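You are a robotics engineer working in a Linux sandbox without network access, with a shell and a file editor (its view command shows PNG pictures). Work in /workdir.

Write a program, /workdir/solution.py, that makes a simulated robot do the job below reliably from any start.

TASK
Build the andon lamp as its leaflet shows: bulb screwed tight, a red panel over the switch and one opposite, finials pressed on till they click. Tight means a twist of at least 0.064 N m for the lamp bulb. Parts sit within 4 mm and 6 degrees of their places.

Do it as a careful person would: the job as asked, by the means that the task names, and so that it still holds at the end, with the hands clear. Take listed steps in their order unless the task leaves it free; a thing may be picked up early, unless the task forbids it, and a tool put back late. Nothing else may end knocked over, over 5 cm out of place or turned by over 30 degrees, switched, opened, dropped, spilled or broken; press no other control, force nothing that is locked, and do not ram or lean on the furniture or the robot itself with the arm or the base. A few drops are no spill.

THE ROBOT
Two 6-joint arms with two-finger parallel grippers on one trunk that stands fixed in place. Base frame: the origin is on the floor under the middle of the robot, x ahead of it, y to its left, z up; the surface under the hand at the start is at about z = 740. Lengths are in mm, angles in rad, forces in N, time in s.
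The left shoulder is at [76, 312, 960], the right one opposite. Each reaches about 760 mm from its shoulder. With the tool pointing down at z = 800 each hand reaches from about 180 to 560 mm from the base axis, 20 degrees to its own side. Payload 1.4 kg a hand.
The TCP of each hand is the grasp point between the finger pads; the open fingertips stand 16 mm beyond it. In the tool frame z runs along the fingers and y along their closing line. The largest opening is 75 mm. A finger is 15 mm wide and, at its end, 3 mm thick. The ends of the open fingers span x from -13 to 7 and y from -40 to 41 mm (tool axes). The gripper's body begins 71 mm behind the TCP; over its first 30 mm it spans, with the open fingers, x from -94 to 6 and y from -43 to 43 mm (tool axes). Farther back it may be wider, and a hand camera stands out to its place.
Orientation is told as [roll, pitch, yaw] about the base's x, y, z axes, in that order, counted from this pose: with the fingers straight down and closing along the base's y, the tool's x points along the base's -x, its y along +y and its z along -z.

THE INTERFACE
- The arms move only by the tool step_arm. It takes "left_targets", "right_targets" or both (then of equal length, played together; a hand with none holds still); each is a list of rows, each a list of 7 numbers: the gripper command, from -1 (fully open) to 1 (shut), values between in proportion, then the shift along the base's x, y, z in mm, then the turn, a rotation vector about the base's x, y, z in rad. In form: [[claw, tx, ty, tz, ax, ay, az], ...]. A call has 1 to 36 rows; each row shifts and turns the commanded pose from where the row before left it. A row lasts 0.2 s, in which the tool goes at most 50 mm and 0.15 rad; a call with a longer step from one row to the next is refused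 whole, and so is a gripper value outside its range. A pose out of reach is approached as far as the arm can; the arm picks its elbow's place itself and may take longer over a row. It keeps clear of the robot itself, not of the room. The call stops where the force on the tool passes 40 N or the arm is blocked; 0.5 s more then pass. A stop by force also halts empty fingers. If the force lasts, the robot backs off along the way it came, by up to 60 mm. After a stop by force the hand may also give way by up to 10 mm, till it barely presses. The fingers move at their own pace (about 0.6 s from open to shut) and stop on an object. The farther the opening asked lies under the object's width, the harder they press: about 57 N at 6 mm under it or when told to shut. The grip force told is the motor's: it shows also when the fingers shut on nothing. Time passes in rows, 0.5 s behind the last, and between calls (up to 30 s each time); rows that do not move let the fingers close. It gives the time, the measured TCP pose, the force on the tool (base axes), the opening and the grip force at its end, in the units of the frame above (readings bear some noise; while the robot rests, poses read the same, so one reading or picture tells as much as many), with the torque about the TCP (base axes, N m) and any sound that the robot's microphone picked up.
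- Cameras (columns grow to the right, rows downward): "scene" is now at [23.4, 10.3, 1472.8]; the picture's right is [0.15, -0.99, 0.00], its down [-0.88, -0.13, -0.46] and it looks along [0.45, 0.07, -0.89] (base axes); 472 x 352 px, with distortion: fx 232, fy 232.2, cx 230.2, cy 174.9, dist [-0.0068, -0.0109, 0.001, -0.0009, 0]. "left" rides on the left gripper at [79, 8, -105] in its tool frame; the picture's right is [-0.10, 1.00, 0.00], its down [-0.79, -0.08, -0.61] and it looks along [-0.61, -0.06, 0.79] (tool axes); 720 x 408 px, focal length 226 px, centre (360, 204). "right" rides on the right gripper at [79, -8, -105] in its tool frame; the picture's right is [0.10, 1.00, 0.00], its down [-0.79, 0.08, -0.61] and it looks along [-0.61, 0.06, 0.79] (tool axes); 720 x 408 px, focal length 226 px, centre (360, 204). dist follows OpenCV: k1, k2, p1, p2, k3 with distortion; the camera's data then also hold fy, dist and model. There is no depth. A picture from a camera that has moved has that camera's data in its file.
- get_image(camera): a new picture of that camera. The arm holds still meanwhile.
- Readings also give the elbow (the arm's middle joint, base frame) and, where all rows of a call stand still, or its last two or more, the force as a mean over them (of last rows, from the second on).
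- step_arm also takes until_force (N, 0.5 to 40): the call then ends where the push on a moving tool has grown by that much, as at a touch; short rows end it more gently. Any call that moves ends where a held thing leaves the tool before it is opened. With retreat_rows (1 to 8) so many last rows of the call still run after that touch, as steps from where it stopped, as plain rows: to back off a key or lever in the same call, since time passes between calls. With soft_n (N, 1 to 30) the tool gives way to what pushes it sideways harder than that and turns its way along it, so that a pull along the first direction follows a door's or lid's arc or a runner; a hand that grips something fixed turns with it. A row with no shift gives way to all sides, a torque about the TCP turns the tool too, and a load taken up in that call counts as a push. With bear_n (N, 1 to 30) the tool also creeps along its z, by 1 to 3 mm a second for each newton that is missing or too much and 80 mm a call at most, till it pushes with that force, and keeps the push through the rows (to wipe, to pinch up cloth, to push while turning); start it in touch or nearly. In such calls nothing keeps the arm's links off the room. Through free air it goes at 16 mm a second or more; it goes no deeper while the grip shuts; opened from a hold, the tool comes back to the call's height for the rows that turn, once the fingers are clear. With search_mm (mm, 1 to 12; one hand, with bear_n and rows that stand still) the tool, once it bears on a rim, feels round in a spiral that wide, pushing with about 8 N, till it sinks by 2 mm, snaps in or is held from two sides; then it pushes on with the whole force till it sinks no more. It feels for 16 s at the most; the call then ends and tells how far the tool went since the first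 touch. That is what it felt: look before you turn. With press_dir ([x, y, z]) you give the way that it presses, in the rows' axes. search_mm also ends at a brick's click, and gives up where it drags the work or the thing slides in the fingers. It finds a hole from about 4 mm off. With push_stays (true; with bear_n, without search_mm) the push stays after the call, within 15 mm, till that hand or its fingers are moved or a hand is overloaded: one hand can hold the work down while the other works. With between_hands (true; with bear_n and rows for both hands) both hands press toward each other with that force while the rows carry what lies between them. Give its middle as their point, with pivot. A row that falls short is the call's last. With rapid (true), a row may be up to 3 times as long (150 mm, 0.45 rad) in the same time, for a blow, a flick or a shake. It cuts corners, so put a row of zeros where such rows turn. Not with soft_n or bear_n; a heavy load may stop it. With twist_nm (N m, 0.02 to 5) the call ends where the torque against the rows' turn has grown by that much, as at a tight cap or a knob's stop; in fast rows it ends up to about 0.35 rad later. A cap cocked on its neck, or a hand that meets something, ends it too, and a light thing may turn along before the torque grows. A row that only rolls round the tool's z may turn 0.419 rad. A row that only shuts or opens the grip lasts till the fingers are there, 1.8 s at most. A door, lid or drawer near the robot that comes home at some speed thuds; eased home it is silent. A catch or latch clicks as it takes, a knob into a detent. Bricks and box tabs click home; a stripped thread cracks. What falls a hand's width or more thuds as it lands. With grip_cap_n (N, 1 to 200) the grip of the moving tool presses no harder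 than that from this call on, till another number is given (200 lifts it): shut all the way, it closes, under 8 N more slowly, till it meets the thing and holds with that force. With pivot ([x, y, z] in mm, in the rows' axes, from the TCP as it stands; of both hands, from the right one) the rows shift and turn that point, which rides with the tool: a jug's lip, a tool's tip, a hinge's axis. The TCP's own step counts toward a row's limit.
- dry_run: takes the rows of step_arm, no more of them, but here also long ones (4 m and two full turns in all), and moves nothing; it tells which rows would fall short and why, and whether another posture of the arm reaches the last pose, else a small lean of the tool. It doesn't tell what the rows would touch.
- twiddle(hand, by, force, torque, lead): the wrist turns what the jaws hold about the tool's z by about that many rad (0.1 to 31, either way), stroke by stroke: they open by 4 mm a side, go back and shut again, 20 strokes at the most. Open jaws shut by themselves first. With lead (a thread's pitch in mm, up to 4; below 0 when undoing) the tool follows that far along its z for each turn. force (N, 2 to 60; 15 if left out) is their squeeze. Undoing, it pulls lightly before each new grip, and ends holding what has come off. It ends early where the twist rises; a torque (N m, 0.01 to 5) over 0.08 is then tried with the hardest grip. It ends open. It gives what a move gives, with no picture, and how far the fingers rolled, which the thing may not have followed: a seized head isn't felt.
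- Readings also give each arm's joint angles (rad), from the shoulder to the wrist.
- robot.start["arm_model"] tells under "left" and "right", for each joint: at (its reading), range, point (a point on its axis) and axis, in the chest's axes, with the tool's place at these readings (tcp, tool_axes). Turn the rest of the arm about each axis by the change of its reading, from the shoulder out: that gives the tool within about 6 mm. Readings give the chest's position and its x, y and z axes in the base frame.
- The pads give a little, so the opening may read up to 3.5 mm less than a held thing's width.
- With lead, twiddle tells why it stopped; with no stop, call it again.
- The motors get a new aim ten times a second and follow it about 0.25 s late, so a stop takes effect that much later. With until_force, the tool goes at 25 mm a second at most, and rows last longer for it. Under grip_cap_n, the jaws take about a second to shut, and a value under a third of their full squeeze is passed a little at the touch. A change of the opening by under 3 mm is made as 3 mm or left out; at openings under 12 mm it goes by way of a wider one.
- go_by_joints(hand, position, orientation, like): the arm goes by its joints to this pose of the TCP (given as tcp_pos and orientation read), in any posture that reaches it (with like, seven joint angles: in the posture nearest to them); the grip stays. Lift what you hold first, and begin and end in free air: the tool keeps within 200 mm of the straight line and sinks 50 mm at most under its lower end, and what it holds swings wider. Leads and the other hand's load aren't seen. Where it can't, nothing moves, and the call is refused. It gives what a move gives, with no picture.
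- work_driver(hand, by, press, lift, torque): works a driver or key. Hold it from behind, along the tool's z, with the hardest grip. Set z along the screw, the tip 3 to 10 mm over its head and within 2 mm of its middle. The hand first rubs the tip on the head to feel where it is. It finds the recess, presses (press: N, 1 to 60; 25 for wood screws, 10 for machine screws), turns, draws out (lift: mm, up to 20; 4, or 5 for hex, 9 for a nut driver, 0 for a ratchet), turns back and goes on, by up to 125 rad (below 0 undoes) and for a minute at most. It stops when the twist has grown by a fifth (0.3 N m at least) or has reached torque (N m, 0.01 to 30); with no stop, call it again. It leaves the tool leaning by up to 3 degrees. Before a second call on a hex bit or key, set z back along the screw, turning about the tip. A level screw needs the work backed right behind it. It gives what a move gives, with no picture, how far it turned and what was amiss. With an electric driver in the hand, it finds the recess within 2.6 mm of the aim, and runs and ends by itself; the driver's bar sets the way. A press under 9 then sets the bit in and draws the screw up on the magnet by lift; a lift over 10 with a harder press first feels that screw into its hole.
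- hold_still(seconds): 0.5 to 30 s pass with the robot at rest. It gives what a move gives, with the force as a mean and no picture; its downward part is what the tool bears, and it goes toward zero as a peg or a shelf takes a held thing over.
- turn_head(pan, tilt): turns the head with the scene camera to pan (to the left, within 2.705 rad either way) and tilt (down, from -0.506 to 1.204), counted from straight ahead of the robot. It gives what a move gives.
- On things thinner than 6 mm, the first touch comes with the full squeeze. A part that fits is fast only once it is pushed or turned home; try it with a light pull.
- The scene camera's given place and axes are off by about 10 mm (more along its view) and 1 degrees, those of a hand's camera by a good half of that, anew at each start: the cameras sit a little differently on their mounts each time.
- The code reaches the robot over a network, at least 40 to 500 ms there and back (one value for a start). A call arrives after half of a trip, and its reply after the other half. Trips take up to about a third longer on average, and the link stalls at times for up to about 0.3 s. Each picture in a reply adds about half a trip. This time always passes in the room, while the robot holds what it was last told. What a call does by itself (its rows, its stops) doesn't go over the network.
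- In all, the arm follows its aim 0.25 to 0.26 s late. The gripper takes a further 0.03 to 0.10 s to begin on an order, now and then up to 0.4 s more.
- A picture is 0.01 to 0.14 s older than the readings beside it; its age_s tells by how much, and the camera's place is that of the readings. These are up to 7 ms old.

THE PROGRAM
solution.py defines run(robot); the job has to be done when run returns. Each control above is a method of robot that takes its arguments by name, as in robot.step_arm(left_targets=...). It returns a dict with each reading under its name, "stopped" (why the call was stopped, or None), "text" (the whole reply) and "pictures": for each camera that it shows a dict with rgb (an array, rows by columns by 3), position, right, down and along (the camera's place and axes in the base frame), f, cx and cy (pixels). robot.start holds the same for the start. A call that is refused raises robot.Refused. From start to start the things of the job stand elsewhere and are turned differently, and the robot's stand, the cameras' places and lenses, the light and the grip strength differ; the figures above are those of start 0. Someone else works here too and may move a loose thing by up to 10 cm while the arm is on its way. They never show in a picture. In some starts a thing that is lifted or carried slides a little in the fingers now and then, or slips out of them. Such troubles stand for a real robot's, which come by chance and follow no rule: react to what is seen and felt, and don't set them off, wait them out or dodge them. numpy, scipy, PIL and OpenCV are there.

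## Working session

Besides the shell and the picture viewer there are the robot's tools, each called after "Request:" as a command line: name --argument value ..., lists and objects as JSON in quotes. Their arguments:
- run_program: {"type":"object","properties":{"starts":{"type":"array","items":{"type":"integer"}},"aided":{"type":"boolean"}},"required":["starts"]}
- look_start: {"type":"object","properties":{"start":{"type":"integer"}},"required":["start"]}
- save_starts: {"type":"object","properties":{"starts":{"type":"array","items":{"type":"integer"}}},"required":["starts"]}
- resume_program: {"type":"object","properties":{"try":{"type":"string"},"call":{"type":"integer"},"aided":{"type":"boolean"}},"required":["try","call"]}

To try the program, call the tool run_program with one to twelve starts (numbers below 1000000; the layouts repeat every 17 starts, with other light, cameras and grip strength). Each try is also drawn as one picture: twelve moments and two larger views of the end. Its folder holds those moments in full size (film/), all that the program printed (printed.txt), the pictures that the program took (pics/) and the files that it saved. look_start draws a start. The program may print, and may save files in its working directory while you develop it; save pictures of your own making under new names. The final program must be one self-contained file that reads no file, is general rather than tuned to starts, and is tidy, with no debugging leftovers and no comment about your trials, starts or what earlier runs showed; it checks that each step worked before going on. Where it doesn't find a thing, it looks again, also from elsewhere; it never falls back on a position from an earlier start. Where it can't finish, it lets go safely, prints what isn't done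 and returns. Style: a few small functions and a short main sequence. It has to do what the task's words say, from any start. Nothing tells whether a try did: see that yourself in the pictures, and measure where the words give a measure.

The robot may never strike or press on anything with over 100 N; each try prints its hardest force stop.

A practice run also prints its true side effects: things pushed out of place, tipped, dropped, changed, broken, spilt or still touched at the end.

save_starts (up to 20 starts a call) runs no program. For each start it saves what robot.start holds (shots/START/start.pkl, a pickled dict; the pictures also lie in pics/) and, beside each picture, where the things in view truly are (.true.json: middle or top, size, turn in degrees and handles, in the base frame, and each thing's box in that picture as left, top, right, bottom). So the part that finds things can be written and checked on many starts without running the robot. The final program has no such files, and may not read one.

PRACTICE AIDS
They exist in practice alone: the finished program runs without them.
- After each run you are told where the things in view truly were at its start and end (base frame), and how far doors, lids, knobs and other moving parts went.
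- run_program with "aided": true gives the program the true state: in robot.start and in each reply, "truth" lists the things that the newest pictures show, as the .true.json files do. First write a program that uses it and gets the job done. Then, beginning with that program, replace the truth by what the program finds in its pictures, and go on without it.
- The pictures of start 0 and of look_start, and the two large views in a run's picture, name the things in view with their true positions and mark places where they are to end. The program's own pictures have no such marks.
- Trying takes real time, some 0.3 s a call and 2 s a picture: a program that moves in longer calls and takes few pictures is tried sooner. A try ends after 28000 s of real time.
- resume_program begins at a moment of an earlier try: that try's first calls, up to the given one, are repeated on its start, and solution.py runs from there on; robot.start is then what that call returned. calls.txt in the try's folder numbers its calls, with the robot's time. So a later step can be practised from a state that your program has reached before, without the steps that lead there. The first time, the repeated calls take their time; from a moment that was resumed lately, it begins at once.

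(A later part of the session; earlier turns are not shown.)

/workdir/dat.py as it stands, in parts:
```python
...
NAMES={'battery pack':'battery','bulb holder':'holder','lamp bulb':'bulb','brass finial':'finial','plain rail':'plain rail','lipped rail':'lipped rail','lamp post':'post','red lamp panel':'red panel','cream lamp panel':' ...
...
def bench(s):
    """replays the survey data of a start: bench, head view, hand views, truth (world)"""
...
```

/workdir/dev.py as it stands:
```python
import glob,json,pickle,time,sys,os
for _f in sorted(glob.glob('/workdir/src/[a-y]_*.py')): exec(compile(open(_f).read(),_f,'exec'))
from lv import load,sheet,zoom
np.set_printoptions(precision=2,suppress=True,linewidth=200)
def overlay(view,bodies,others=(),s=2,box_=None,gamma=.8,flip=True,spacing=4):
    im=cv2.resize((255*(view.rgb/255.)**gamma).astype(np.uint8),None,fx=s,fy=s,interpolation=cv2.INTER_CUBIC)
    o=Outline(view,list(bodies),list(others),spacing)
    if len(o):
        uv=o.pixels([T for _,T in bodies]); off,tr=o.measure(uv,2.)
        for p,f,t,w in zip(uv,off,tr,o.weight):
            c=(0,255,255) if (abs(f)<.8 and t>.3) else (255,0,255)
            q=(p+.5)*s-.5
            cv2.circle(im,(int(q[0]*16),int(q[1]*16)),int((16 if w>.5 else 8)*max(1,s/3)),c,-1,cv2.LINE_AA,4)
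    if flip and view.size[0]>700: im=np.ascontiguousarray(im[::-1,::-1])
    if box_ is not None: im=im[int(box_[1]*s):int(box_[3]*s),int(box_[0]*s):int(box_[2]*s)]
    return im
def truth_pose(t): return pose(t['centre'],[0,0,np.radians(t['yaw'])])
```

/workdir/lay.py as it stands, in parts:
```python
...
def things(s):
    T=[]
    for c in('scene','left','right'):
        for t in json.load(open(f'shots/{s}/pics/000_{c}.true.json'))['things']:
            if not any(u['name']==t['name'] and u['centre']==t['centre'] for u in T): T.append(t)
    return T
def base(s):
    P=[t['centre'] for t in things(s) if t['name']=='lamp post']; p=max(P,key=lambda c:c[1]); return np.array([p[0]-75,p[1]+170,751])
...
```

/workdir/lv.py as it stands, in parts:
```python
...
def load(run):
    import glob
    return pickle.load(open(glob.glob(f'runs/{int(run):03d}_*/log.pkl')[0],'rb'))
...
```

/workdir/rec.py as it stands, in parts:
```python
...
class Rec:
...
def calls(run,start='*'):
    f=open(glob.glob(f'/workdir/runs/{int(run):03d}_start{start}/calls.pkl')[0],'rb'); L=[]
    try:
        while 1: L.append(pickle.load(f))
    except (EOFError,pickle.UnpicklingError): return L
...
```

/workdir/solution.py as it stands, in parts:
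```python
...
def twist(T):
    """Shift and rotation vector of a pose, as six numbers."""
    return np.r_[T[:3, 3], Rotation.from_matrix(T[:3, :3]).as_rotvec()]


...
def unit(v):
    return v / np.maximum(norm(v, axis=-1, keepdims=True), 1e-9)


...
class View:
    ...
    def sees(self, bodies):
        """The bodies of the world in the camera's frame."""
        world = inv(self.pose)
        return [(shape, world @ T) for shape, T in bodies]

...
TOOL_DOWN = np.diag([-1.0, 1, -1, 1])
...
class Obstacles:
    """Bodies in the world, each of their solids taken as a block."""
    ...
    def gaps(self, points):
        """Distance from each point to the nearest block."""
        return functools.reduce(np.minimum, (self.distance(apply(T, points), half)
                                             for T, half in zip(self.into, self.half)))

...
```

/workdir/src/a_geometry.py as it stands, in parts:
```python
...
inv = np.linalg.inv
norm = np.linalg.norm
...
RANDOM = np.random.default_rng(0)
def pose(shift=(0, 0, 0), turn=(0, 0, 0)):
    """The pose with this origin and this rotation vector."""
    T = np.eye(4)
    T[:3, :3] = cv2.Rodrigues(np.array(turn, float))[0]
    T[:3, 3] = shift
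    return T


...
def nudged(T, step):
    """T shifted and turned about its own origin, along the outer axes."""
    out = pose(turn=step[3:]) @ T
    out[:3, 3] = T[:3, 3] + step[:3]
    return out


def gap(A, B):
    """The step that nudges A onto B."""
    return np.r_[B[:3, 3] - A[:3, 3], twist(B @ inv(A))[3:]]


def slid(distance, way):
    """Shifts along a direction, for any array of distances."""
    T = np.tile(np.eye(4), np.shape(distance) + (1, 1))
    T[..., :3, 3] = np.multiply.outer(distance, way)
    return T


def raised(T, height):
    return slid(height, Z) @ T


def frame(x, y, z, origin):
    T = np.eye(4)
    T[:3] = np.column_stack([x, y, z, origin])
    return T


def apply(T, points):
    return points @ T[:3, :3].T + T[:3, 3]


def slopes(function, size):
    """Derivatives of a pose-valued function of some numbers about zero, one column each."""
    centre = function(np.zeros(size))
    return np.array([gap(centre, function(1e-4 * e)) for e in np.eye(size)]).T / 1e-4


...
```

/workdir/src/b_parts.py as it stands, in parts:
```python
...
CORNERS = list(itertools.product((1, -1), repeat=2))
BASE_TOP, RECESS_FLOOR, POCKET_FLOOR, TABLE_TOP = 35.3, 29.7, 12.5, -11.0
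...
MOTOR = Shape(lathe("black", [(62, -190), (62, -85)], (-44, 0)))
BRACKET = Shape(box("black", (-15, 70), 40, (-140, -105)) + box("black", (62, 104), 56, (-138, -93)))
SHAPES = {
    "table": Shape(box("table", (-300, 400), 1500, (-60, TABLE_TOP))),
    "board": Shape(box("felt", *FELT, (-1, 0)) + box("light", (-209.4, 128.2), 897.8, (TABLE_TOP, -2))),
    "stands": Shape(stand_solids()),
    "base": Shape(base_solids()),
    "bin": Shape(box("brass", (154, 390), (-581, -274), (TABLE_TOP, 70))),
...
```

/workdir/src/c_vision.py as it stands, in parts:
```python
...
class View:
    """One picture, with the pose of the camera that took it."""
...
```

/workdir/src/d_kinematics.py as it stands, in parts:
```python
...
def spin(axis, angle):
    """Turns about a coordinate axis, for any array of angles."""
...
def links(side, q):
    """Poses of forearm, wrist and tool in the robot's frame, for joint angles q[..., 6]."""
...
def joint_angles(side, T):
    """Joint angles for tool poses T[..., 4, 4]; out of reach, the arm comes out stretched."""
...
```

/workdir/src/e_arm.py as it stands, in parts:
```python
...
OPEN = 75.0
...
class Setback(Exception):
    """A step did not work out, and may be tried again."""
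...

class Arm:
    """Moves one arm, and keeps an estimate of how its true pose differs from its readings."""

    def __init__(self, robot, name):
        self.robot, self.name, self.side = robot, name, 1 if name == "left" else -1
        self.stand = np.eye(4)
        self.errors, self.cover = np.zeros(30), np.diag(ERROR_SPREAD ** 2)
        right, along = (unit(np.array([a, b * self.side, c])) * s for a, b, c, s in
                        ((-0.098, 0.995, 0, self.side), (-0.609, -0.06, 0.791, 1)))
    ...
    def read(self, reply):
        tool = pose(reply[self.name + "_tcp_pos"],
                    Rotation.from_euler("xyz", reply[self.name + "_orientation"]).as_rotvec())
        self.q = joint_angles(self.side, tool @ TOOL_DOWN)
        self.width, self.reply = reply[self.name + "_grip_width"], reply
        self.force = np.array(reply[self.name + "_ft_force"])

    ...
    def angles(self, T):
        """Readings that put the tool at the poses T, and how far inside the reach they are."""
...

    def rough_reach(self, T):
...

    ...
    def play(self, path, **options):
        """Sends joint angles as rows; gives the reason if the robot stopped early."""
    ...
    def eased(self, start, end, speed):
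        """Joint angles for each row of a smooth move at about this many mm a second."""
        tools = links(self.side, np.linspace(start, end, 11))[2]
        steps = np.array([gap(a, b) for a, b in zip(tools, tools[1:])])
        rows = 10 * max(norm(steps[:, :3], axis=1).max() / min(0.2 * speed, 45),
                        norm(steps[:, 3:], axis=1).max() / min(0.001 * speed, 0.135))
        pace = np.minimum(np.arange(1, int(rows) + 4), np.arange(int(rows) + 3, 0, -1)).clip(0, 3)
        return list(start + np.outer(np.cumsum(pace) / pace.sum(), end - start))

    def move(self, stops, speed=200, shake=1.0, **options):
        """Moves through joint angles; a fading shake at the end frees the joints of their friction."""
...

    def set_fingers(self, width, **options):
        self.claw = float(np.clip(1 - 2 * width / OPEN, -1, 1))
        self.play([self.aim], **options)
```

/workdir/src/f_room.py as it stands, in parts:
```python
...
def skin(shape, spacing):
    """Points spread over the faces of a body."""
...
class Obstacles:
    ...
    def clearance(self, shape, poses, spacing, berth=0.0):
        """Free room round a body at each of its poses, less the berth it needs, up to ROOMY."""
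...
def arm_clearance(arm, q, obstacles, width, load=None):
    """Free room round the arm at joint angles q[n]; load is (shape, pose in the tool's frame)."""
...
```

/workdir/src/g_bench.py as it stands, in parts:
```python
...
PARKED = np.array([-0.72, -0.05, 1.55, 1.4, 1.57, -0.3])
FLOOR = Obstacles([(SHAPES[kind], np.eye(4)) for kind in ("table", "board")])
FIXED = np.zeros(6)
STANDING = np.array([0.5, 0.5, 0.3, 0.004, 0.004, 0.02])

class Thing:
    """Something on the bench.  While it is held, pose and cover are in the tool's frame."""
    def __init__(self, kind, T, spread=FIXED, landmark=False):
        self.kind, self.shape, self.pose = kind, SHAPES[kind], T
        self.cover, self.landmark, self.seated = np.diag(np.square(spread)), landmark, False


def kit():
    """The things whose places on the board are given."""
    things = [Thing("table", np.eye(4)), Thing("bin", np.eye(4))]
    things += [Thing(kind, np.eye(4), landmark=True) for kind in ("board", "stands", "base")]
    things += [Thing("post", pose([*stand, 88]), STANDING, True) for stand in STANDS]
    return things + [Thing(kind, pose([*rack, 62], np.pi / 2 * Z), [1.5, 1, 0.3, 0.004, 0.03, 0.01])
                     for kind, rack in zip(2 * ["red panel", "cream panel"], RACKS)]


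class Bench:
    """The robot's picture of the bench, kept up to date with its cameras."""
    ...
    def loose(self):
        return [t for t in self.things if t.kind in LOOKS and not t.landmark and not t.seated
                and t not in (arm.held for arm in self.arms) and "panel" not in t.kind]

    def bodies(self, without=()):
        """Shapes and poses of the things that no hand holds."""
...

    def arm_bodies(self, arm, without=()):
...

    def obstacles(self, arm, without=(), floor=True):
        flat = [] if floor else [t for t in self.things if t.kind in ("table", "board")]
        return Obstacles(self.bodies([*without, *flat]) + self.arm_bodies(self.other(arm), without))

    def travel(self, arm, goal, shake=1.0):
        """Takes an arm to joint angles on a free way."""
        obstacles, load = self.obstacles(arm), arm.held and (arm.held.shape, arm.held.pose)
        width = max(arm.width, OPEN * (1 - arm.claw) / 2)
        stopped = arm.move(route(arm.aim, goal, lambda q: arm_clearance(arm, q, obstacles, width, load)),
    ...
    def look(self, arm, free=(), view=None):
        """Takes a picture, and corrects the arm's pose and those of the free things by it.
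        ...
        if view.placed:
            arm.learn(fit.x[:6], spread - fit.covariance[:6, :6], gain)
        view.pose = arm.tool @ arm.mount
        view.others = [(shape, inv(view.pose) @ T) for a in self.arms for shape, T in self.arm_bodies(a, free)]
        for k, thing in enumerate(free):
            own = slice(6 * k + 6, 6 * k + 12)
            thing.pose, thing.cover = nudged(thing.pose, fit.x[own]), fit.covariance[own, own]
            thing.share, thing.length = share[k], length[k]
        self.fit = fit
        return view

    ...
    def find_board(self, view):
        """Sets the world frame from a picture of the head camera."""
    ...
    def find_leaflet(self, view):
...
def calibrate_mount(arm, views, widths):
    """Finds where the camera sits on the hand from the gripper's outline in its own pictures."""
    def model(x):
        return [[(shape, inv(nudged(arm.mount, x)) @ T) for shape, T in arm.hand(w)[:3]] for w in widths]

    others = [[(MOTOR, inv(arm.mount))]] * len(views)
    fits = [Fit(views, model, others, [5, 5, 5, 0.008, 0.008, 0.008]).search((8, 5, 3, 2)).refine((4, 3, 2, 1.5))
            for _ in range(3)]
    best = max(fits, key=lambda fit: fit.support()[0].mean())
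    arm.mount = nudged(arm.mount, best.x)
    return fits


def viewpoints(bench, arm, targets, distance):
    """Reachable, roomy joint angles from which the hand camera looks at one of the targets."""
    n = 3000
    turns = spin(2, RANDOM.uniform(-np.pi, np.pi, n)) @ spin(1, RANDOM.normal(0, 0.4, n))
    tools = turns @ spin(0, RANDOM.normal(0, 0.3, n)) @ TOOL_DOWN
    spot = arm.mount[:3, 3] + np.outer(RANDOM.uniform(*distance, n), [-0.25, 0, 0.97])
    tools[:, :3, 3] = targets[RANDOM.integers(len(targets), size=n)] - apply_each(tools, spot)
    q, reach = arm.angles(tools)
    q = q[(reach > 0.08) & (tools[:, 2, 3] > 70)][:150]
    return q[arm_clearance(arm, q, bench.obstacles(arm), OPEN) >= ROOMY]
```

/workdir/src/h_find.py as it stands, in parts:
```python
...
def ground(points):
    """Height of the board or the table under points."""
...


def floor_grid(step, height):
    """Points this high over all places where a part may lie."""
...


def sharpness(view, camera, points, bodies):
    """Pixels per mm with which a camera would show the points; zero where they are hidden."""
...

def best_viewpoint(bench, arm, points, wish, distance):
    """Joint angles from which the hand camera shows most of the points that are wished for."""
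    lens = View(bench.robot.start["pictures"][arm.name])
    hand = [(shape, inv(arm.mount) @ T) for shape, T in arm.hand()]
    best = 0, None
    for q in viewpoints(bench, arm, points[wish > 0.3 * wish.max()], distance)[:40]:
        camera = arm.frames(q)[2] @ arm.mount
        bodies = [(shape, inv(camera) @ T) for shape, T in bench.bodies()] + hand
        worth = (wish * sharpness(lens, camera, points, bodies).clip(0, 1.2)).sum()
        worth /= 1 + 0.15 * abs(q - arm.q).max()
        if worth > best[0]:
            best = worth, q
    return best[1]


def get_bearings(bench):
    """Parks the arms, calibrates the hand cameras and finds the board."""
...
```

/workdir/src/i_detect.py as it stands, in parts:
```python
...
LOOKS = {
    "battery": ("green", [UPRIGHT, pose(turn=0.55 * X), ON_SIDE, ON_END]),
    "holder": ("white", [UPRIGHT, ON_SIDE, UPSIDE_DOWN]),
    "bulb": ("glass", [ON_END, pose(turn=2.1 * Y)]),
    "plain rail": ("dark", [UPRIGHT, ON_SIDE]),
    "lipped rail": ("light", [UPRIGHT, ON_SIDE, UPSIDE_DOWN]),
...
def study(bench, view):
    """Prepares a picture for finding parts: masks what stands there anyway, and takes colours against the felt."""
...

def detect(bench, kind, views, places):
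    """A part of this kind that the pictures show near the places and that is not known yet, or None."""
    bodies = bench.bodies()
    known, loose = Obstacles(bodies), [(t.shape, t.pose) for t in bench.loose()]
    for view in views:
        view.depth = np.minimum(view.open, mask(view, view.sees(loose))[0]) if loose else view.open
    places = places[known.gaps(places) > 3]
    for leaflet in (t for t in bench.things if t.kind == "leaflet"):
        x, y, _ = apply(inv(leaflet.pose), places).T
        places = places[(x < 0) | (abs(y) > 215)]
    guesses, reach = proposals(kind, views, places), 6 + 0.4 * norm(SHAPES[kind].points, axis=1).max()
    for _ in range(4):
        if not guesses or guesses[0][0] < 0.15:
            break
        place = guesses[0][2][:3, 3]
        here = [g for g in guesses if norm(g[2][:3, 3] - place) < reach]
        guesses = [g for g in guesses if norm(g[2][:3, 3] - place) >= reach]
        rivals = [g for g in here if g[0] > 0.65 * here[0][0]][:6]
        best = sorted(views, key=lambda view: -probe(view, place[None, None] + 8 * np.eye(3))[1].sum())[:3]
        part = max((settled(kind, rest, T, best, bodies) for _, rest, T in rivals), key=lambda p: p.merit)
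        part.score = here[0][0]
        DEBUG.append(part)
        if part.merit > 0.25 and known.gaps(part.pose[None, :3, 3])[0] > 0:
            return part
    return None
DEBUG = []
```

```bash
cd /workdir && cat > t18.py <<'E'
from dat import *
for s in (15,11,4):
  C=rec.calls(9,s)
  for name,side in(('left',1),('right',-1)):
    a=Arm(types.SimpleNamespace(start=C[0][2]),name); cmd=links(side,a.q)[2]; D=[];Tq=[]
    for nm,k,r in C[1:]:
        if name+'_targets' not in k: continue
        for row in k[name+'_targets']: cmd=nudged(cmd,np.array(row[1:]))
        a.read(r); J=slopes(lambda d:links(side,a.q+d)[2],6); W=np.r_[np.array(r[name+'_ft_force'])/1000,r[name+'_torque']]
        D.append(joint_angles(side,cmd)-a.q); Tq.append(J.T@W)
    D=np.array(D[:-1]);Tq=np.array(Tq[:-1])
    P=[np.polyfit(Tq[:,j],D[:,j]*1000,1) for j in range(6)]
    print(s,name,'mrad/Nm',np.array(P)[:,0],'off',np.array(P)[:,1],'res',np.array([np.std(np.polyval(P[j],Tq[:,j])-D[:,j]*1000) for j in range(6)]),'sd',D.std(0)*1000)
print(C[5][2].keys()); print(C[5][2]['text'])
E
python t18.py
```

```text
15 left mrad/Nm [ -2.99  -7.05  -1.34   2.3    0.07 -18.53] off [ 0.61 -2.96 -1.98  0.21  0.29  4.08] res [1.54 5.04 3.6  3.49 2.26 2.75] sd [1.64 5.5  3.66 3.55 2.26 2.88]
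15 right mrad/Nm [ -3.45  -8.55  -5.68   3.46   9.45 -20.  ] off [ 0.39 -0.22 -4.16 -0.01 -0.52  2.2 ] res [1.95 5.16 4.4  4.28 2.68 3.47] sd [2.1  5.85 5.09 4.38 2.84 3.59]
11 left mrad/Nm [ -0.32  -5.65  -2.64   0.93  -0.07 -15.31] off [ 1.52 -3.16 -2.04 -0.04 -0.4   1.88] res [2.59 5.51 4.62 4.74 2.68 3.24] sd [2.59 5.66 4.75 4.75 2.68 3.32]
11 right mrad/Nm [ -5.97  -3.86  -2.58   1.21  10.82 -25.18] off [ 2.22 -1.49 -4.2   1.73  1.59  4.11] res [1.95 4.61 4.71 4.34 2.78 3.56] sd [2.41 4.76 4.9  4.36 3.02 3.82]
4 left mrad/Nm [ -2.02   2.34  -5.26   3.38   4.52 -28.97] off [ 0.59 -3.51 -0.85 -1.01 -0.65  2.22] res [1.9  6.03 3.87 4.54 1.86 3.34] sd [1.94 6.06 4.64 4.66 1.9  3.57]
4 right mrad/Nm [ 0.17 -5.61 -2.6  -3.79 -1.49 -0.79] off [ 3.21 -0.23 -4.34  0.82  1.03  4.47] res [1.49 5.15 4.7  4.02 2.51 3.26] sd [1.49 5.49 4.87 4.17 2.51 3.26]
dict_keys(['stopped', 'text', 'time', 'left_tcp_pos', 'left_orientation', 'left_ft_force', 'left_torque', 'left_grip_width', 'left_gripper_force', 'left_joint angles', 'left_elbow', 'right_tcp_pos', 'right_orientation', 'right_ft_force', 'right_torque', 'right_grip_width', 'right_gripper_force', 'right_joint angles', 'right_elbow', "left joints allow a turn about the tool's z of", 'chest position', 'chest axes', 'head pan, tilt', 'truth', 'pictures'])
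time: 13.5
left_tcp_pos: [442.4, 228.9, 963.3]
left_orientation: [-0.211, -0.361, 0.538]
left_ft_force: [-0.2, -0.5, -0.4]
left_torque: [0.03, -0.01, -0.04]
left_grip_width: 75.0
left_gripper_force: 0.0
left_joint angles: [0.14, 0.202, 0.0, 1.688, 0.84, 1.623, 0.628]
left_elbow: [132.0, 290.0, 1219.0]
right_tcp_pos: [308.6, -371.9, 976.6]
right_orientation: [-0.003, 0.019, -0.002]
right_ft_force: [0.1, -0.8, -1.0]
right_torque: [-0.01, 0.02, 0.02]
right_grip_width: 75.0
right_gripper_force: 0.1
right_joint angles: [-0.237, 0.127, 0.0, 1.707, 1.325, 1.578, -0.236]
right_elbow: [112.0, -312.9, 1222.1]
left joints allow a turn about the tool's z of: [2.793, -1.396]
chest position: [-0.1, -0.0, 959.8]
chest axes: [[1.0, 0.0, 0.0], [0.0, 1.0, 0.0], [0.0, 0.0, 1.0]]
head pan, tilt: [0.351, 0.955]
```

```bash
cd /workdir && cat t14.py
```

```text
from dat import *
for s in ([int(a) for a in sys.argv[1:]] or sorted(RUNS)):
    b,hv,V,truth=bench(s); t0=time.time(); views=[study(b,v) for v in [hv]+[v for v in V if v.tag=='survey' and v.placed]]; t1=time.time(); places=floor_grid(4,10); o=''
    for kind,n in(('battery',1),('holder',1),('bulb',1),('plain rail',2),('lipped rail',2),('finial',4)):
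        DEBUG.clear(); F=[]
        for _ in range(n):
            p=detect(b,kind,views,places)
            if not p: break
            F.append(p); b.things.append(p)
        for p in DEBUG:
            t=min((t for t in truth if t[0]==kind),key=lambda t:norm(t[1]-p.pose[:3,3])); e=norm(t[1]-p.pose[:3,3]); tilt=np.degrees(np.arccos(p.pose[2,2].clip(-1,1)))
            o+=f" {'' if p in F else 'X'}{kind[:3]}[{p.score:.2f} {p.merit:.2f} "+(f"e{e:.0f}"+(f" T{tilt:.0f}/{t[3]}" if abs(tilt-t[3])>3 else '') if e<30 else f"@{p.pose[0,3]:.0f},{p.pose[1,3]:.0f} t{tilt:.0f}")+']'
        if len(F)<n: o+=' MISSING'
    print(s,' '.join('%d'%(100*v.quality) for v in V[:3]+V[7:10]),'%.0f+%.0fs'%(t1-t0,time.time()-t1),o)
```

```bash
cd /workdir && python - <<'E'
import re
def sub(f,a,b,c=1):
    s=open(f).read(); assert a in s,(f,a); open(f,'w').write(s.replace(a,b,c))
sub('src/e_arm.py','''    def set_fingers(self, width, **options):''','''    def settle(self, T):
        """Brings the tool to a pose close by, with a shake."""
        self.move([self.aim + self.reachable(T) - self.q])

    def reachable(self, T):
        q, reach = self.angles(T)
        if np.min(reach) < 0:
            raise Setback(f"out of the {self.name} arm's reach")
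        return q

    def glide(self, T, speed=80, tries=3, **options):
        """Moves the tool straight to a pose, in further tries by what the joints' friction left over."""
        for _ in range(tries):
            start = self.tool
            step = gap(start, T)
            length = norm(step * [1, 1, 1, 150, 150, 150])
            path = self.reachable(np.array([nudged(start, share * step) for share in paces(5 * length / speed)]))
            stopped = self.play(path + self.aim - self.q, **options)
            if stopped:
                raise Setback(f"the {self.name} hand was stopped: {stopped}")
            if norm(gap(self.tool, T)[:3]) < 1.2:
                break

    def set_fingers(self, width, **options):''')
sub('src/e_arm.py','''        pace = np.minimum(np.arange(1, int(rows) + 4), np.arange(int(rows) + 3, 0, -1)).clip(0, 3)
        return list(start + np.outer(np.cumsum(pace) / pace.sum(), end - start))''','''        return list(start + np.outer(paces(rows), end - start))''')
sub('src/e_arm.py','''class Arm:''','''def paces(rows):
    """Shares of the way after each row of a move that starts and ends gently."""
    count = int(rows) + 3 if rows > 0.5 else 1
    pace = np.minimum(np.arange(1, count + 1), np.arange(count, 0, -1)).clip(0, 3)
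    return np.cumsum(pace) / pace.sum()


class Arm:''')
sub('src/i_detect.py','''        part.score = here[0][0]
        DEBUG.append(part)
''','')
sub('src/i_detect.py','DEBUG = []\n','')
sub('src/g_bench.py','        self.fit = fit\n','')
sub('src/h_find.py','','') 
sub('src/g_bench.py','    return fits\n','')
E
cat > src/j_plan.py <<'E'


# ---------------------------------------------------------------- choosing grasps

def round_pinches(height, width):
    return [((0, 0, height), np.cos(a) * X + np.sin(a) * Y, width, 0) for a in np.arange(12) * np.pi / 12]


PANEL_PINCHES = [((x, 0, z), Y, 4, abs(x) / 30 + (53 - z) / 30) for x in (-32, -16, 0, 16, 32) for z in (53, 38)]
# For each kind of part: its pinches (middle, closing line, width, price), how far past the middle
# the fingertips may reach, and how many turns about its z axis leave it the same.
HOLDS = {
    "battery": ([((0, 0, 5), Y, 30, 0), ((0, 0, 5), X, 46, 2), ((0, 0, 0), Z, 17, 3), ((0, 0, 0), Y, 30, 1)], (3.5,), 2),
    "holder": (round_pinches(6, 26.5), (8,), 4),
    "bulb": (round_pinches(10.5, 32), (8, 12), 24),
    "post": ([((0, 0, z), axis, 18.5, 0.3 + z / 100) for z in (-30, -5, 20, 40) for axis in (X, Y)], (12,), 4),
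    "red panel": (PANEL_PINCHES, (8,), 2),
    "cream panel": (PANEL_PINCHES, (8,), 2),
    "plain rail": ([((x, 0, 0.5), Y, 18.2, abs(x) / 30) for x in (-35, -18, 0, 18, 35)]
                   + [((x, 0, 0), Z, 11, 0.5) for x in (-30, 0, 30, -68, 68)], (3.5, 2), 2),
    "lipped rail": ([((x, 0, 5), Y, 18.2, abs(x) / 30) for x in (-35, -18, 0, 18, 35)]
                    + [((x, 0, 0), Z, 22, 0.5) for x in (-25, 0, 25)]
                    + [((x, 0, 5.5), Z, 11, 1.0) for x in (-68, 68)], (4, 7), 2),
    "finial": (round_pinches(-2, 15.6), (2, 4), 24),
}
# A grasp: the tool's pose in the part's frame, the width held, a price, and the length of the approach.
GRASP = np.dtype([("tool", float, (4, 4)), ("width", float), ("price", float), ("approach", float)])
SPARE, LIFT, HOVER = 13.0, 30.0, 12.0


@functools.cache
def grasps(kind):
    """All ways to hold a kind of part."""
    pinches, overlaps, turns = HOLDS[kind]
    rows = []
    for (middle, axis, width, price), sign, overlap in itertools.product(pinches, (1, -1), overlaps):
        for angle in np.linspace(0, 2 * np.pi, 36 if turns == 24 else 48, endpoint=False):
            z = pose(turn=angle * axis)[:3, :3] @ (Y if axis[2] else -Z)
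            T = frame(np.cross(sign * axis, z), sign * axis, z, middle - (16 - overlap) * z)
            x, y, z = apply(inv(T), skin(SHAPES[kind], 3)).T
            bumps = (x < 8) & (x > -9 - 0.9 * (16 - z)) & (z < 17.5) & (abs(y) > width / 2 + 1.5)
            bumps |= (z < -58) & (x > -98) & (x < 12) | (z < -88) & (x < 108) & (x > 0)
            if not bumps.any():
                approach = np.clip(42 - z[(x < 8) & (x > -30)].min(), 40, 100)
                rows.append((T, width, price + 0.05 * (max(overlaps) - overlap), approach))
    return np.array(rows, GRASP)


def alike(kind, T):
    """All poses in which a part looks as it does at T."""
    return T @ spin(2, np.arange(HOLDS[kind][2]) * 2 * np.pi / HOLDS[kind][2])


def height_of_hand(arm, tools, widths):
    """How far the hand stays above the board or the table."""
    corners = [(finger.points[:12], s / 2) for finger, s in zip(arm.fingers, (1, -1))]
    corners += [(shape.points[::step] - 3 * Z, 0) for shape, step in ((arm.palm, 1), (MOTOR, 2), (BRACKET, 1))]
    points = np.concatenate([p + np.multiply.outer(widths * s, Y)[:, None] for p, s in corners], axis=1)
    points = points @ tools[:, :3, :3].transpose(0, 2, 1) + tools[:, None, :3, 3]
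    height = points[..., 2] - ground(points)
    return np.minimum(height[:, :24].min(1), height[:, 24:].min(1) - 6)


def stance_costs(arm, obstacles, poses, holds, rise, prices=0, limit=200):
    """Costs[pose, grasp] of holding a part at these poses with these grasps: infinite where the arm cannot
    reach or has no room to come and go, along its fingers when empty and straight up with the part."""
    tool = (poses[:, None] @ holds["tool"]).reshape(-1, 4, 4)
    prices = np.broadcast_to(prices + holds["price"], (len(poses), len(holds))).ravel()
    cost, holds = np.full(len(tool), np.inf), np.tile(holds, len(poses))
    rows = np.flatnonzero((tool[:, 2, 2] < 0.05) & np.isfinite(prices))
    rows = rows[arm.rough_reach(tool[rows]) > -0.12]
    rows = rows[np.argsort(prices[rows] + tool[rows, 2, 2] + RANDOM.uniform(0, 3, len(rows)))[:12 * limit]]
    above = height_of_hand(arm, tool[rows], holds["width"][rows] + SPARE)
    rows, above = rows[above > 0.5], above[above > 0.5]
    if len(rows):
        tool, back = tool[rows], -holds["approach"][rows]
        q, reach = arm.angles(np.stack([tool, tool @ slid(back / 2, Z), tool @ slid(back, Z),
                                        raised(tool, rise / 2), raised(tool, rise)]))
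        reach = np.where(np.ptp(q, axis=0).max(1) < 0.9, reach.min(0), -1)
        tilt = np.arccos(-tool[:, 2, 2].clip(-1, 1))
        rough = prices[rows] + 12 * (0.2 - reach).clip(0) + 1.2 * tilt ** 2 + 0.6 / above.clip(0.3, 6)
        keep = np.flatnonzero(reach > 0.03)
        keep = keep[np.argsort(rough[keep] + RANDOM.uniform(0, 2, len(keep)))]
        for batch in np.array_split(keep, len(keep) // limit + 1):
            if len(batch) and np.isfinite(cost).sum() < limit / 3:
                width = np.tile(holds["width"][rows[batch]] + SPARE, 5)
                room = arm_clearance(arm, q[:, batch].reshape(-1, 6), obstacles, width).reshape(5, -1).min(0)
                cost[rows[batch]] = np.where(room > 1, rough[batch] + 6 / room.clip(0.5, 12), np.inf)
    return cost.reshape(len(poses), -1)


class Move:
    """Take a part with this arm and grasp, and bring it to this pose."""

    def __init__(self, cost=np.inf, arm=None, hold=None, goal=None):
        self.cost, self.arm, self.hold, self.goal = cost, arm, hold, goal


def cheapest(moves):
    return min(moves, key=lambda move: move.cost, default=Move())


def first_holds(bench, part, at=None):
    """For each arm that can take a part, or that holds it: the grasps, priced for taking it."""
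    for arm in bench.arms:
        if arm.held is part and at is None:
            return [(arm, np.array([(inv(part.pose), arm.width, 0, arm.approach)], GRASP))]
    found = []
    for arm in bench.arms:
        holds, poses = grasps(part.kind).copy(), (part.pose if at is None else at)[None]
        holds["price"] = stance_costs(arm, bench.obstacles(arm, [part], False), poses, holds, LIFT, limit=400)[0]
        found += [(arm, holds[np.isfinite(holds["price"])])]
    return [(arm, holds) for arm, holds in found if len(holds)]


def best_move(bench, part, options, goals, rise, prices=0):
    """The cheapest way to bring a part to one of the goals with one of the arms and grasps on offer."""
    moves = []
    for arm, holds in options:
        cost = stance_costs(arm, bench.obstacles(arm, [part], False), goals, holds, rise, np.reshape(prices, (-1, 1)))
        goal, k = np.unravel_index(cost.argmin(), cost.shape)
        moves.append(Move(cost[goal, k], arm, holds[k], goals[goal]))
    return cheapest(moves)
E
cat > src/k_seats.py <<'E'


# ---------------------------------------------------------------- the lamp as the leaflet shows it

POST_FOOT, POST_TOP = BASE_TOP - 20.4, BASE_TOP + 124.1


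class Seat:
    """Where a part belongs.  It begins to go in at the height entry above that, and is let go at one of the drops."""

    def __init__(self, kind, place, entry, across=False, drops=(0,), posts=()):
        self.kind, self.entry, self.drops, self.posts = kind, entry, drops, posts
        self.nominal, self.part = pose(place, across * np.pi / 2 * Z), None

    def shift(self):
        """How the seat follows the posts that it rests on."""
        if not self.posts:
            return np.zeros(6)
        tops = np.array([apply(seat.part.pose, 70 * Z) for seat in self.posts])
        ought = np.array([apply(seat.nominal, 70 * Z) for seat in self.posts])
        span, usual = tops[-1] - tops[0], ought[-1] - ought[0]
        return np.r_[(tops - ought).mean(0)[:2], 0, 0, 0, np.cross(usual, span)[2] / 110 ** 2]

    def best_move(self, bench, part, options):
        return cheapest(best_move(bench, part, options, alike(self.kind, raised(self.nominal, drop)),
                                  self.entry + HOVER - drop, 3 * rank) for rank, drop in enumerate(self.drops))


def lamp_seats():
    """All seats in the order of the leaflet."""
    posts = {(a, b): Seat("post", (55 * a, 55 * b, POST_FOOT + 88), 20.4) for a, b in CORNERS}
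    seats = [Seat("battery", (0, 0, POCKET_FLOOR + 8.5), 17.2, True, (9.5, 12)),
             Seat("holder", (0, 0, RECESS_FLOOR + 15.5), 5.6),
             Seat("bulb", (0, 0, RECESS_FLOOR + 31 + 18), 14), *posts.values()]

    def sides(kind, height, entry, across, drop):
        return [Seat(kind, (55 * s * across, 55 * s * (not across), height), entry, across, (0, drop),
                     [posts[(s, t) if across else (t, s)] for t in (1, -1)]) for s in (1, -1)]

    seats += sides("red panel", BASE_TOP + 62, 124.1, True, 20) + sides("cream panel", BASE_TOP + 62, 124.1, False, 20)
    seats += sides("plain rail", POST_TOP + 5.5, 31.5, False, 18) + sides("lipped rail", POST_TOP + 11, 20.5, True, 13)
    return seats + [Seat("finial", (55 * a, 55 * b, POST_TOP + 22 + 9.1), 9.5, posts=[post])
                    for (a, b), post in posts.items()]
E
cat > t16.py <<'E'
from dat import *
def fake(s):
    st=pickle.load(open(f'shots/{s}/start.pkl','rb')); b=Bench(types.SimpleNamespace(start=st)); v=View(st['pictures']['scene']); O=pose(-lay.base(s))
    for a in b.arms: a.stand=O; a.q=a.aim=PARKED
    if not b.find_board(v): v.pose=O@v.told
    for a in b.arms: a.stand=O
    b.find_leaflet(v)
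    for t in lay.things(s):
        k=NAMES[t['name']]
        if k=='post' or 'panel' in k: continue
        T=pose(np.array(t['centre'])-lay.base(s),np.radians(t['yaw'])*Z)
        if t['tilt']>60: T=T@pose(turn=np.radians(t['tilt'])*(X if 'rail' in k else Y))
        else: T=raised(T,max(0,-FLOOR.clearance(SHAPES[k],T[None],4)[0]))
        b.things.append(Thing(k,T))
    return b
if __name__=='__main__':
  for s in map(int,sys.argv[1:]):
    b=fake(s); o=''; t0=time.time()
    for seat in lamp_seats()[:-3]:
        parts=[t for t in b.things if t.kind==seat.kind and not t.seated]
        opts=[first_holds(b,p) for p in parts[:2]]
        pl,p=min([(seat.best_move(b,p,op),p) for p,op in zip(parts,opts)],key=lambda a:a[0].cost)
        if np.isfinite(pl.cost):
            g=pl.hold['tool']; tl=lambda T:round(np.degrees(np.arccos(-(T@g)[2,2].clip(-1,1))))
            if pl.cost>8 or len(sys.argv)<3: o+=f' {p.kind[:3]}:{pl.arm.name[0]}{pl.cost:.0f}({tl(p.pose)},{tl(pl.goal)})'
        else: o+=f" {p.kind[:3].upper()}:--{''.join(a.name[0] for op in opts for a,_ in op)}"
        p.pose=seat.nominal; p.seated=True; seat.part=p
    print(s,lay.base(s)[:2],'%.0fs'%(time.time()-t0),o,flush=True)
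E
export OMP_NUM_THREADS=1; (python t16.py 0 1 2 3 4 5 6 7 8 > /tmp/a.txt & python t16.py 9 10 11 12 13 14 15 16 > /tmp/b.txt; wait); cat /tmp/a.txt /tmp/b.txt
```

```text
0 [440.  50.] 13s  BUL:--r
1 [490.   0.] 7s  BAT:--
2 [490.  50.] 6s  BAT:-- HOL:-- BUL:--r red:r9(75,75) FIN:--r
3 [490.  50.] 10s  red:r9(75,75) LIP:--ll
4 [440. 150.] 8s  LIP:--l FIN:--r
5 [440. -50.] 9s  BUL:-- FIN:--
6 [440.  50.] 10s  BUL:--r lip:l11(7,90) FIN:--
7 [490. -50.] 6s  HOL:-- LIP:--ll
8 [490. 150.] 9s  BUL:-- red:r11(83,83) CRE:--l LIP:--ll
9 [490. 100.] 10s  BUL:-- red:r10(75,75) CRE:--l PLA:--l
10 [490. 150.] 8s  red:r10(83,83) CRE:--l LIP:--ll
11 [440.  50.] 13s  BUL:--r
12 [490.   0.] 9s  BUL:--r LIP:--ll lip:l11(15,90)
13 [440.  50.] 10s  BUL:--
14 [440.   0.] 9s  BAT:-- BUL:--
15 [440. 100.] 13s 
16 [490. 150.] 7s  red:r10(83,83) CRE:--l LIP:--ll FIN:--r
```

```bash
cd /workdir && python - <<'E'
def sub(f,a,b,c=1):
    s=open(f).read(); assert a in s,(f,a); open(f,'w').write(s.replace(a,b,c))
sub('src/g_bench.py','''    def obstacles(self, arm, without=(), floor=True):
        flat = [] if floor else [t for t in self.things if t.kind in ("table", "board")]
        return Obstacles(self.bodies([*without, *flat]) + self.arm_bodies(self.other(arm), without))

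    def travel(self, arm, goal, shake=1.0):
        """Takes an arm to joint angles on a free way."""
        obstacles, load = self.obstacles(arm), arm.held and (arm.held.shape, arm.held.pose)
''','''    def obstacles(self, without=()):
        """What stands on the table and the board."""
        return Obstacles(self.bodies([*without, *(t for t in self.things if t.kind in ("table", "board"))]))

    def travel(self, arm, goal, shake=1.0):
        """Takes an arm to joint angles on a free way, once the other arm is parked."""
        other = self.other(arm)
        if abs(other.q - PARKED).max() > 0.1 and goal is not PARKED:
            self.travel(other, PARKED, shake=0)
        obstacles, load = Obstacles(self.bodies() + self.arm_bodies(other)), arm.held and (arm.held.shape, arm.held.pose)
''')
sub('src/g_bench.py','''def viewpoints(bench, arm, targets, distance):''','''def viewpoints(bench, arm, targets, distance, lowest):''')
sub('src/g_bench.py','(tools[:, 2, 3] > 70)','(tools[:, 2, 3] > lowest)')
sub('src/g_bench.py','bench.obstacles(arm), OPEN','bench.obstacles(), OPEN')
sub('src/g_bench.py','''        return [t for t in self.things if t.kind in LOOKS and not t.landmark and not t.seated
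                and t not in (arm.held for arm in self.arms) and "panel" not in t.kind]''','''        return [t for t in self.things if t.rest is not None and t not in (arm.held for arm in self.arms)]''')
sub('src/g_bench.py','''np.diag(np.square(spread)), landmark, False''','''np.diag(np.square(spread)), landmark, False
        self.rest = None''')
sub('src/g_bench.py','''[1.5, 1, 0.3, 0.004, 0.03, 0.01])''','''IN_RACK)''')
sub('src/g_bench.py','''STANDING = np''','''IN_RACK = np.array([0.8, 1.5, 0.3, 0.004, 0.02, 0.01])
STANDING = np''')
sub('src/h_find.py','def best_viewpoint(bench, arm, points, wish, distance):','def best_viewpoint(bench, arm, points, wish, distance, lowest=70):')
sub('src/h_find.py','0.3 * wish.max()], distance)','0.3 * wish.max()], distance, lowest)')
sub('src/j_plan.py','bench.obstacles(arm, [part], False)','bench.obstacles([part])',2)
sub('src/i_detect.py','def detect(bench, kind, views, places):','def detect(bench, kind, views, places, hint=None):')
sub('src/i_detect.py','''    for _ in range(4):
        if not guesses or''','''    if hint:
        guesses.insert(0, (max(guesses[0][0], 0.15), hint.rest, hint.pose))
    for _ in range(4):
        if not guesses or''')
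sub('src/k_seats.py','''    def best_move(self''','''    def aside(self):
        """A panel waits a little inward of its seat, clear of the pins."""
        return -14 * unit(self.nominal[:3, 3] * [1, 1, 0]) * ("panel" in self.kind)

    def best_move(self''')
E
cat > src/l_survey.py <<'E'


# ---------------------------------------------------------------- searching the bench

KIT = {"battery": 1, "holder": 1, "bulb": 1, "plain rail": 2, "lipped rail": 2, "finial": 4,
       "post": 4, "red panel": 2, "cream panel": 2}


def missing(bench):
    return [kind for kind, count in KIT.items() for _ in range(count - sum(t.kind == kind for t in bench.things))]


def places_near(point, radius):
    places = floor_grid(4, 10)
    return places[norm(places[:, :2] - point[:2], axis=1) < radius]


def note_parts(bench, views, places, least):
    """Adds the missing parts that the pictures show clearly enough."""
    absent = set()
    for kind in missing(bench):
        part = None if kind in absent else detect(bench, kind, views, places)
        if part and part.merit > least:
            bench.things.append(part)
            print("  found", kind, part.pose[:3, 3].round(), part.rest, part.flat, round(part.merit, 2))  #dbg
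        else:
            absent.add(kind)


def look_round(bench, views, centre, radius, shots, kind=None):
    """Takes pictures round a point from ever new places, till the missing parts, or one of a kind, are found."""
    points = floor_grid(30, 8)
    points = points[(bench.obstacles().gaps(points) > 5) & (norm(points[:, :2] - centre[:2], axis=1) < radius)]
    wish, wanted = np.ones(len(points)), missing(bench).count(kind)
    for least, distance in ((0.33, (270, 380)), (0.3, (200, 300)), (0.25, (170, 270))):
        for arm in sorted(bench.arms, key=lambda arm: -abs(arm.q - PARKED).max()):
            for _ in range(shots):
                q = best_viewpoint(bench, arm, points, wish, distance)
                if q is not None:
                    bench.travel(arm, q, shake=0)
                    view = bench.look(arm)
                    views += [study(bench, view)] * view.placed
                    shown = sharpness(view, view.pose, points, view.sees(bench.bodies()) + view.others)
                    wish *= 1 - 0.7 * shown.clip(0, 1.2) * view.placed
        note_parts(bench, views, places_near(centre, radius), least)
        if not missing(bench) or missing(bench).count(kind) < wanted:
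            return


def survey(bench):
    """Gets the bearings of both arms, and looks for all parts."""
    views = [study(bench, get_bearings(bench))]
    base = np.array([[x, y, BASE_TOP] for x, y in 70 * np.array(CORNERS)])
    for arm in bench.arms:
        for _ in range(4):
            bench.travel(arm, best_viewpoint(bench, arm, base + Z, np.ones(4), (330, 420), 215), shake=0)
            view = bench.look(arm)
            if view.placed:
                views.append(study(bench, view))
                break
        else:
            raise Setback(f"the {arm.name} hand's camera does not find the board")
    look_round(bench, views, 0 * X, 700, 3)
E
cat > src/m_handle.py <<'E'


# ---------------------------------------------------------------- taking and setting down

JUST_TAKEN = np.array([0.8, 0.3, 0.8, 0.01, 0.01, 0.01])
SLIPPED = np.array([4, 0.5, 4, 0.03, 0.15, 0.03])
LET_GO = np.array([2, 2, 3, 0.04, 0.04, 0.04])


def inspect(bench, arm, part):
    """Corrects the pose of a part by a close picture; a part that is not there is forgotten."""
    if part.rest is None:
        part.cover = np.diag(np.square(STANDING if part.kind == "post" else IN_RACK))
        bench.look(arm, [part])
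        print("  standing", round(part.share, 2), twist(part.pose))  #dbg
        return
    view = study(bench, bench.look(arm))
    bench.things.remove(part)
    found = detect(bench, part.kind, [view], places_near(part.pose[:3, 3], 35), part)
    if not found:
        raise Setback(f"the {part.kind} is not where it was")
    print("  seen", round(view.quality, 2), round(found.merit, 2), found.rest, found.flat, gap(part.pose, found.pose))  #dbg
    part.pose, part.cover, part.rest = found.pose, found.cover, found.rest
    bench.things.append(part)


def take(bench, part, move):
    """Picks a part up with the grasp of a move."""
    arm, hold, planned = move.arm, move.hold, part.pose
    arm.claw = claw_for(hold["width"] + SPARE)
    back = slid(-hold["approach"], Z)
    bench.travel(arm, arm.reachable(part.pose @ hold["tool"] @ back))
    inspect(bench, arm, part)
    part.pose = min(alike(part.kind, part.pose), key=lambda T: norm(gap(T, planned)[3:]))
    change = gap(planned, part.pose)
    if norm(change[:3]) > 8 or norm(change[3:]) > 0.2:
        raise Setback(f"the {part.kind} lies otherwise than it seemed")
    tool = part.pose @ hold["tool"]
    arm.settle(tool @ back)
    arm.glide(tool)
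    print("  at grasp", gap(tool, arm.tool), arm.force)  #dbg
    arm.set_fingers(0, grip_cap_n=15 if part.kind == "bulb" else 30)
    print("  shut", arm.width, hold["width"], arm.reply[arm.name + "_gripper_force"], gap(tool, arm.tool), arm.force)  #dbg
    if not hold["width"] - 3.2 < arm.width < hold["width"] + 2.5:
        let_go(arm, hold["width"], hold["approach"])
        raise Setback(f"the fingers missed the {part.kind}")
    offset = (inv(arm.tool) @ part.pose @ hold["tool"])[:3, 3] * [1, 0, 1]
    part.pose, part.landmark = pose(offset) @ inv(hold["tool"]), False
    arm.held, arm.approach = part, hold["approach"]
    arm.glide(raised(arm.tool, LIFT + 5), tries=1)
    print("  lifted", arm.width, arm.force)  #dbg


def let_go(arm, width, approach):
    """Takes the strain off the hand, opens it and draws it back."""
    arm.play([arm.q])
    arm.set_fingers(width + SPARE)
    if arm.held:
        arm.held.pose, arm.held = arm.tool @ arm.held.pose, None
    arm.glide(arm.tool @ slid(-approach, Z), tries=1)


def line_up(bench, arm, seat, goal):
    """Brings the held part just over its seat, by the pictures; gives the pose at which to let it go."""
    part, posts = arm.held, [post.part for post in seat.posts]
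    height = seat.nominal[2, 3] + seat.entry + HOVER - goal[2, 3]
    bench.travel(arm, arm.reachable(pose(seat.aside()) @ raised(goal, height) @ inv(part.pose)))
    for count in range(4):
        part.cover = np.diag(JUST_TAKEN ** 2)
        for post in posts:
            post.cover = np.diag(STANDING ** 2)
        before = part.pose  #dbg
        view = bench.look(arm, [part, *posts])
        target = nudged(goal, seat.shift())
        miss = gap(arm.tool @ part.pose, raised(target, height))
        print("  over", round(view.quality, 2), round(part.share, 2), gap(before, part.pose) * [1, 1, 1, 1e3, 1e3, 1e3], miss * [1, 1, 1, 1e3, 1e3, 1e3], seat.shift()[:2])  #dbg
        if norm(miss[:2]) < 0.8 and norm(miss[3:]) < 0.015:
            break
        arm.settle(raised(target, height) @ inv(part.pose))
        if count and norm(miss[:2]) < 2:
            break
    return target


def lower(arm, goal, depth):
    """Lets the held part down to the goal; it begins to go in at that depth above it."""
    def height():
        return (arm.tool @ arm.held.pose - goal)[2, 3]

    end = goal @ inv(arm.held.pose)
    arm.glide(raised(end, depth + 3), 50, 2)
    print("  near", gap(goal, arm.tool @ arm.held.pose) * [1, 1, 1, 1e3, 1e3, 1e3], depth, arm.force)  #dbg
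    arm.glide(raised(end, depth - 6), 30, 1)
    print("  in", gap(goal, arm.tool @ arm.held.pose) * [1, 1, 1, 1e3, 1e3, 1e3], arm.force)  #dbg
    if height() > depth - 3:
        arm.play([arm.aim] * 3, bear_n=8, search_mm=4, press_dir=[0, 0, -1])
        arm.aim = arm.q
        print("  search", gap(goal, arm.tool @ arm.held.pose) * [1, 1, 1, 1e3, 1e3, 1e3], arm.force, arm.reply["stopped"], said(arm.reply))  #dbg
        if height() > depth - 2.5:
            return False
    end = raised(arm.tool, -height())
    while height() > -3:
        before = height()
        arm.glide(raised(end, max(before - 15, -5)), 60, 1)
        print("  down", gap(goal, arm.tool @ arm.held.pose)[:3], arm.force, said(arm.reply))  #dbg
        if before - height() < 1.5 or height() < 0.8:
            break
    return height() < 3


def check_seat(bench, arm, seat, part):
    """Looks whether a part that was let go sits in its seat."""
    ought = min(alike(part.kind, nudged(seat.nominal, seat.shift())), key=lambda T: norm(gap(T, part.pose)[3:]))
    part.pose, part.cover, part.rest = ought, np.diag(LET_GO ** 2), None
    view = bench.look(arm, [part])
    print("  check", round(view.quality, 2), round(part.share, 2), round(part.length), gap(ought, part.pose) * [1, 1, 1, 1e3, 1e3, 1e3])  #dbg
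    part.pose, part.seated, part.landmark, seat.part = ought, True, part.kind == "post", part


def press_home(arm):
    for _ in range(14):
        arm.play([arm.aim + arm.reachable(raised(arm.tool, -4)) - arm.q])
        print("  press", (arm.tool @ arm.held.pose)[:3, 3], arm.force, arm.reply["stopped"], said(arm.reply))  #dbg
        if "click" in arm.reply["text"] or arm.reply["stopped"]:
            return


def screw_bulb(bench, arm, part):
    tool = pose(part.pose[:3, 3] + 18 * Z) @ spin(2, np.linspace(-np.pi, np.pi, 37)) @ TOOL_DOWN
    arm = max(bench.arms, key=lambda a: a.angles(tool)[1].max())
    tool = tool[arm.angles(raised(tool, 25))[1].argmax()]
    arm.claw = claw_for(32 + SPARE)
    bench.travel(arm, arm.reachable(raised(tool, 45)))
    bench.look(arm)
    arm.settle(raised(tool, 45))
    arm.glide(tool)
    for _ in range(2):
        arm.read(bench.robot.twiddle(hand=arm.name, by=12, force=10, torque=0.08, lead=2))
        print("  twiddle", gap(tool, arm.tool), arm.reply["stopped"], said(arm.reply))  #dbg
    arm.aim = arm.q
    arm.glide(raised(arm.tool, 45), tries=1)
    part.cover = np.diag(LET_GO ** 2)
    bench.look(arm, [part])
    print("  bulb", part.share, part.pose[:3, 3])  #dbg


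def install(bench, seat):
    """Brings a part to its seat."""
    parts = [t for t in bench.things if t.kind == seat.kind and not t.seated]
    moves = [(seat.best_move(bench, part, first_holds(bench, part)), part) for part in parts]
    move, part = min(moves, key=lambda pair: pair[0].cost)
    if not np.isfinite(move.cost):
        raise Setback("no grasp")
    arm = move.arm
    print(" ", arm.name, round(move.cost, 1), part.pose[:3, 3], np.degrees(np.arccos(-np.array([(T @ move.hold["tool"])[2, 2] for T in (part.pose, move.goal)]).clip(-1, 1))).round())  #dbg
    take(bench, part, move)
    for _ in range(3):
        goal = line_up(bench, arm, seat, move.goal)
        if lower(arm, goal, seat.nominal[2, 3] + seat.entry - goal[2, 3]) or seat.kind in ("bulb", "finial"):
            break
        arm.glide(raised(goal, seat.nominal[2, 3] + seat.entry - goal[2, 3] + HOVER) @ inv(part.pose), tries=1)
    if seat.kind == "finial":
        press_home(arm)
    let_go(arm, move.hold["width"], move.hold["approach"])
    check_seat(bench, arm, seat, part)
    if seat.kind == "bulb":
        screw_bulb(bench, arm, part)
E
cat > src/z_main.py <<'E'


def run(robot):
    bench, seats = Bench(robot), lamp_seats()
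    bench, seats = resume(bench, seats, survey)  #dbg
    for seat in seats:
        if seat.part:  #dbg
            continue  #dbg
        checkpoint(bench, seats, seat)  #dbg
        for _ in range(3):
            try:
                install(bench, seat)
                break
            except Setback as why:
                print("  setback:", why)
                if any(arm.held for arm in bench.arms):
                    return
    for arm in bench.arms:
        bench.travel(arm, PARKED, shake=0)
E
python - <<'E'
def sub(f,a,b,c=1):
    s=open(f).read(); assert a in s,(f,a); open(f,'w').write(s.replace(a,b,c))
sub('/workdir/src/e_arm.py','''        self.claw = float(np.clip(1 - 2 * width / OPEN, -1, 1))
''','''        self.claw = claw_for(width)
''')
sub('/workdir/src/e_arm.py','''def paces(rows):''','''def claw_for(width):
    return float(np.clip(1 - 2 * width / OPEN, -1, 1))


def paces(rows):''')
sub('/workdir/src/e_arm.py','''        if np.min(reach) < 0:''','''        if np.min(reach) < -0.02:''')
E
cat >> rec.py <<'E'
def dump(obj,path,G):
    names={id(v):k for k,v in G.items() if isinstance(v,type) and v.__module__==G['Arm'].__module__ or isinstance(v,G['Shape'])}; names.update({id(v):'S:'+k for k,v in G['SHAPES'].items()})
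    class P(pickle.Pickler):
        def persistent_id(s,o): return 'ROBOT' if isinstance(o,(Rec,Replay)) else names.get(id(o))
    with open(path,'wb') as f: P(f).dump((obj,G['RANDOM'].bit_generator.state))
def restore(path,G,robot):
    class U(pickle.Unpickler):
        def persistent_load(s,n): return robot if n=='ROBOT' else G['SHAPES'][n[2:]] if n[:2]=='S:' else G[n]
    obj,G['RANDOM'].bit_generator.state=U(open(path,'rb')).load(); return obj
E
cat > hooks.py <<'E'
import sys,os,time; sys.path.insert(0,'/workdir')
import rec
np.set_printoptions(precision=1,suppress=True,linewidth=200)
def said(reply):
    return ' | '.join(l for l in reply['text'].split('\n') if not l.startswith(('time','left','right','chest','head pan','truth')))[:260]
def checkpoint(bench,seats,seat):
    n=bench.robot.n; print(f'== {seat.kind} {seat.nominal[:2,3]} call {n} t={max(a.reply["time"] for a in bench.arms):.0f} cpu={time.process_time():.0f}',flush=True)
    rec.dump((bench,seats),f'state{n}.pkl',globals())
def resume(bench,seats,survey):
    if not RESUME: survey(bench); return bench,seats
    bench.robot.n=RESUME[1]
    return rec.restore(f'/workdir/runs/{RESUME[0]}/state{RESUME[1]}.pkl',globals(),bench.robot)
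E
cat > mk.py <<'E'
"""mk.py -> final file; mk.py - -> with debugging; mk.py RUNDIR CALL -> for resume_program; mk.py exp.py"""
import glob,sys
s=''.join(open(f).read() for f in sorted(glob.glob('/workdir/src/[a-z]_*.py'))); a=sys.argv[1:]
if a:
    s+='\n'+open('/workdir/hooks.py').read()+(open(a[0]).read() if a[0].endswith('.py') else '')
    s+=f'\nRESUME={(a[-2],int(a[-1])) if len(a)>1 else None}'
    s+='''
_run=run
def run(robot):
    open('prog.py','w').write(open('/workdir/solution.py').read())
    _run(rec.Rec(robot))
'''
else: s=''.join(l for l in s.splitlines(True) if '#dbg' not in l)
open('/workdir/solution.py','w').write(s); compile(s,'solution.py','exec'); print(s.count('\n'),'lines')
E
python mk.py - && python -m pyflakes solution.py 2>&1 | head
```

```text
1703 lines
python3.13: No module named pyflakes
```

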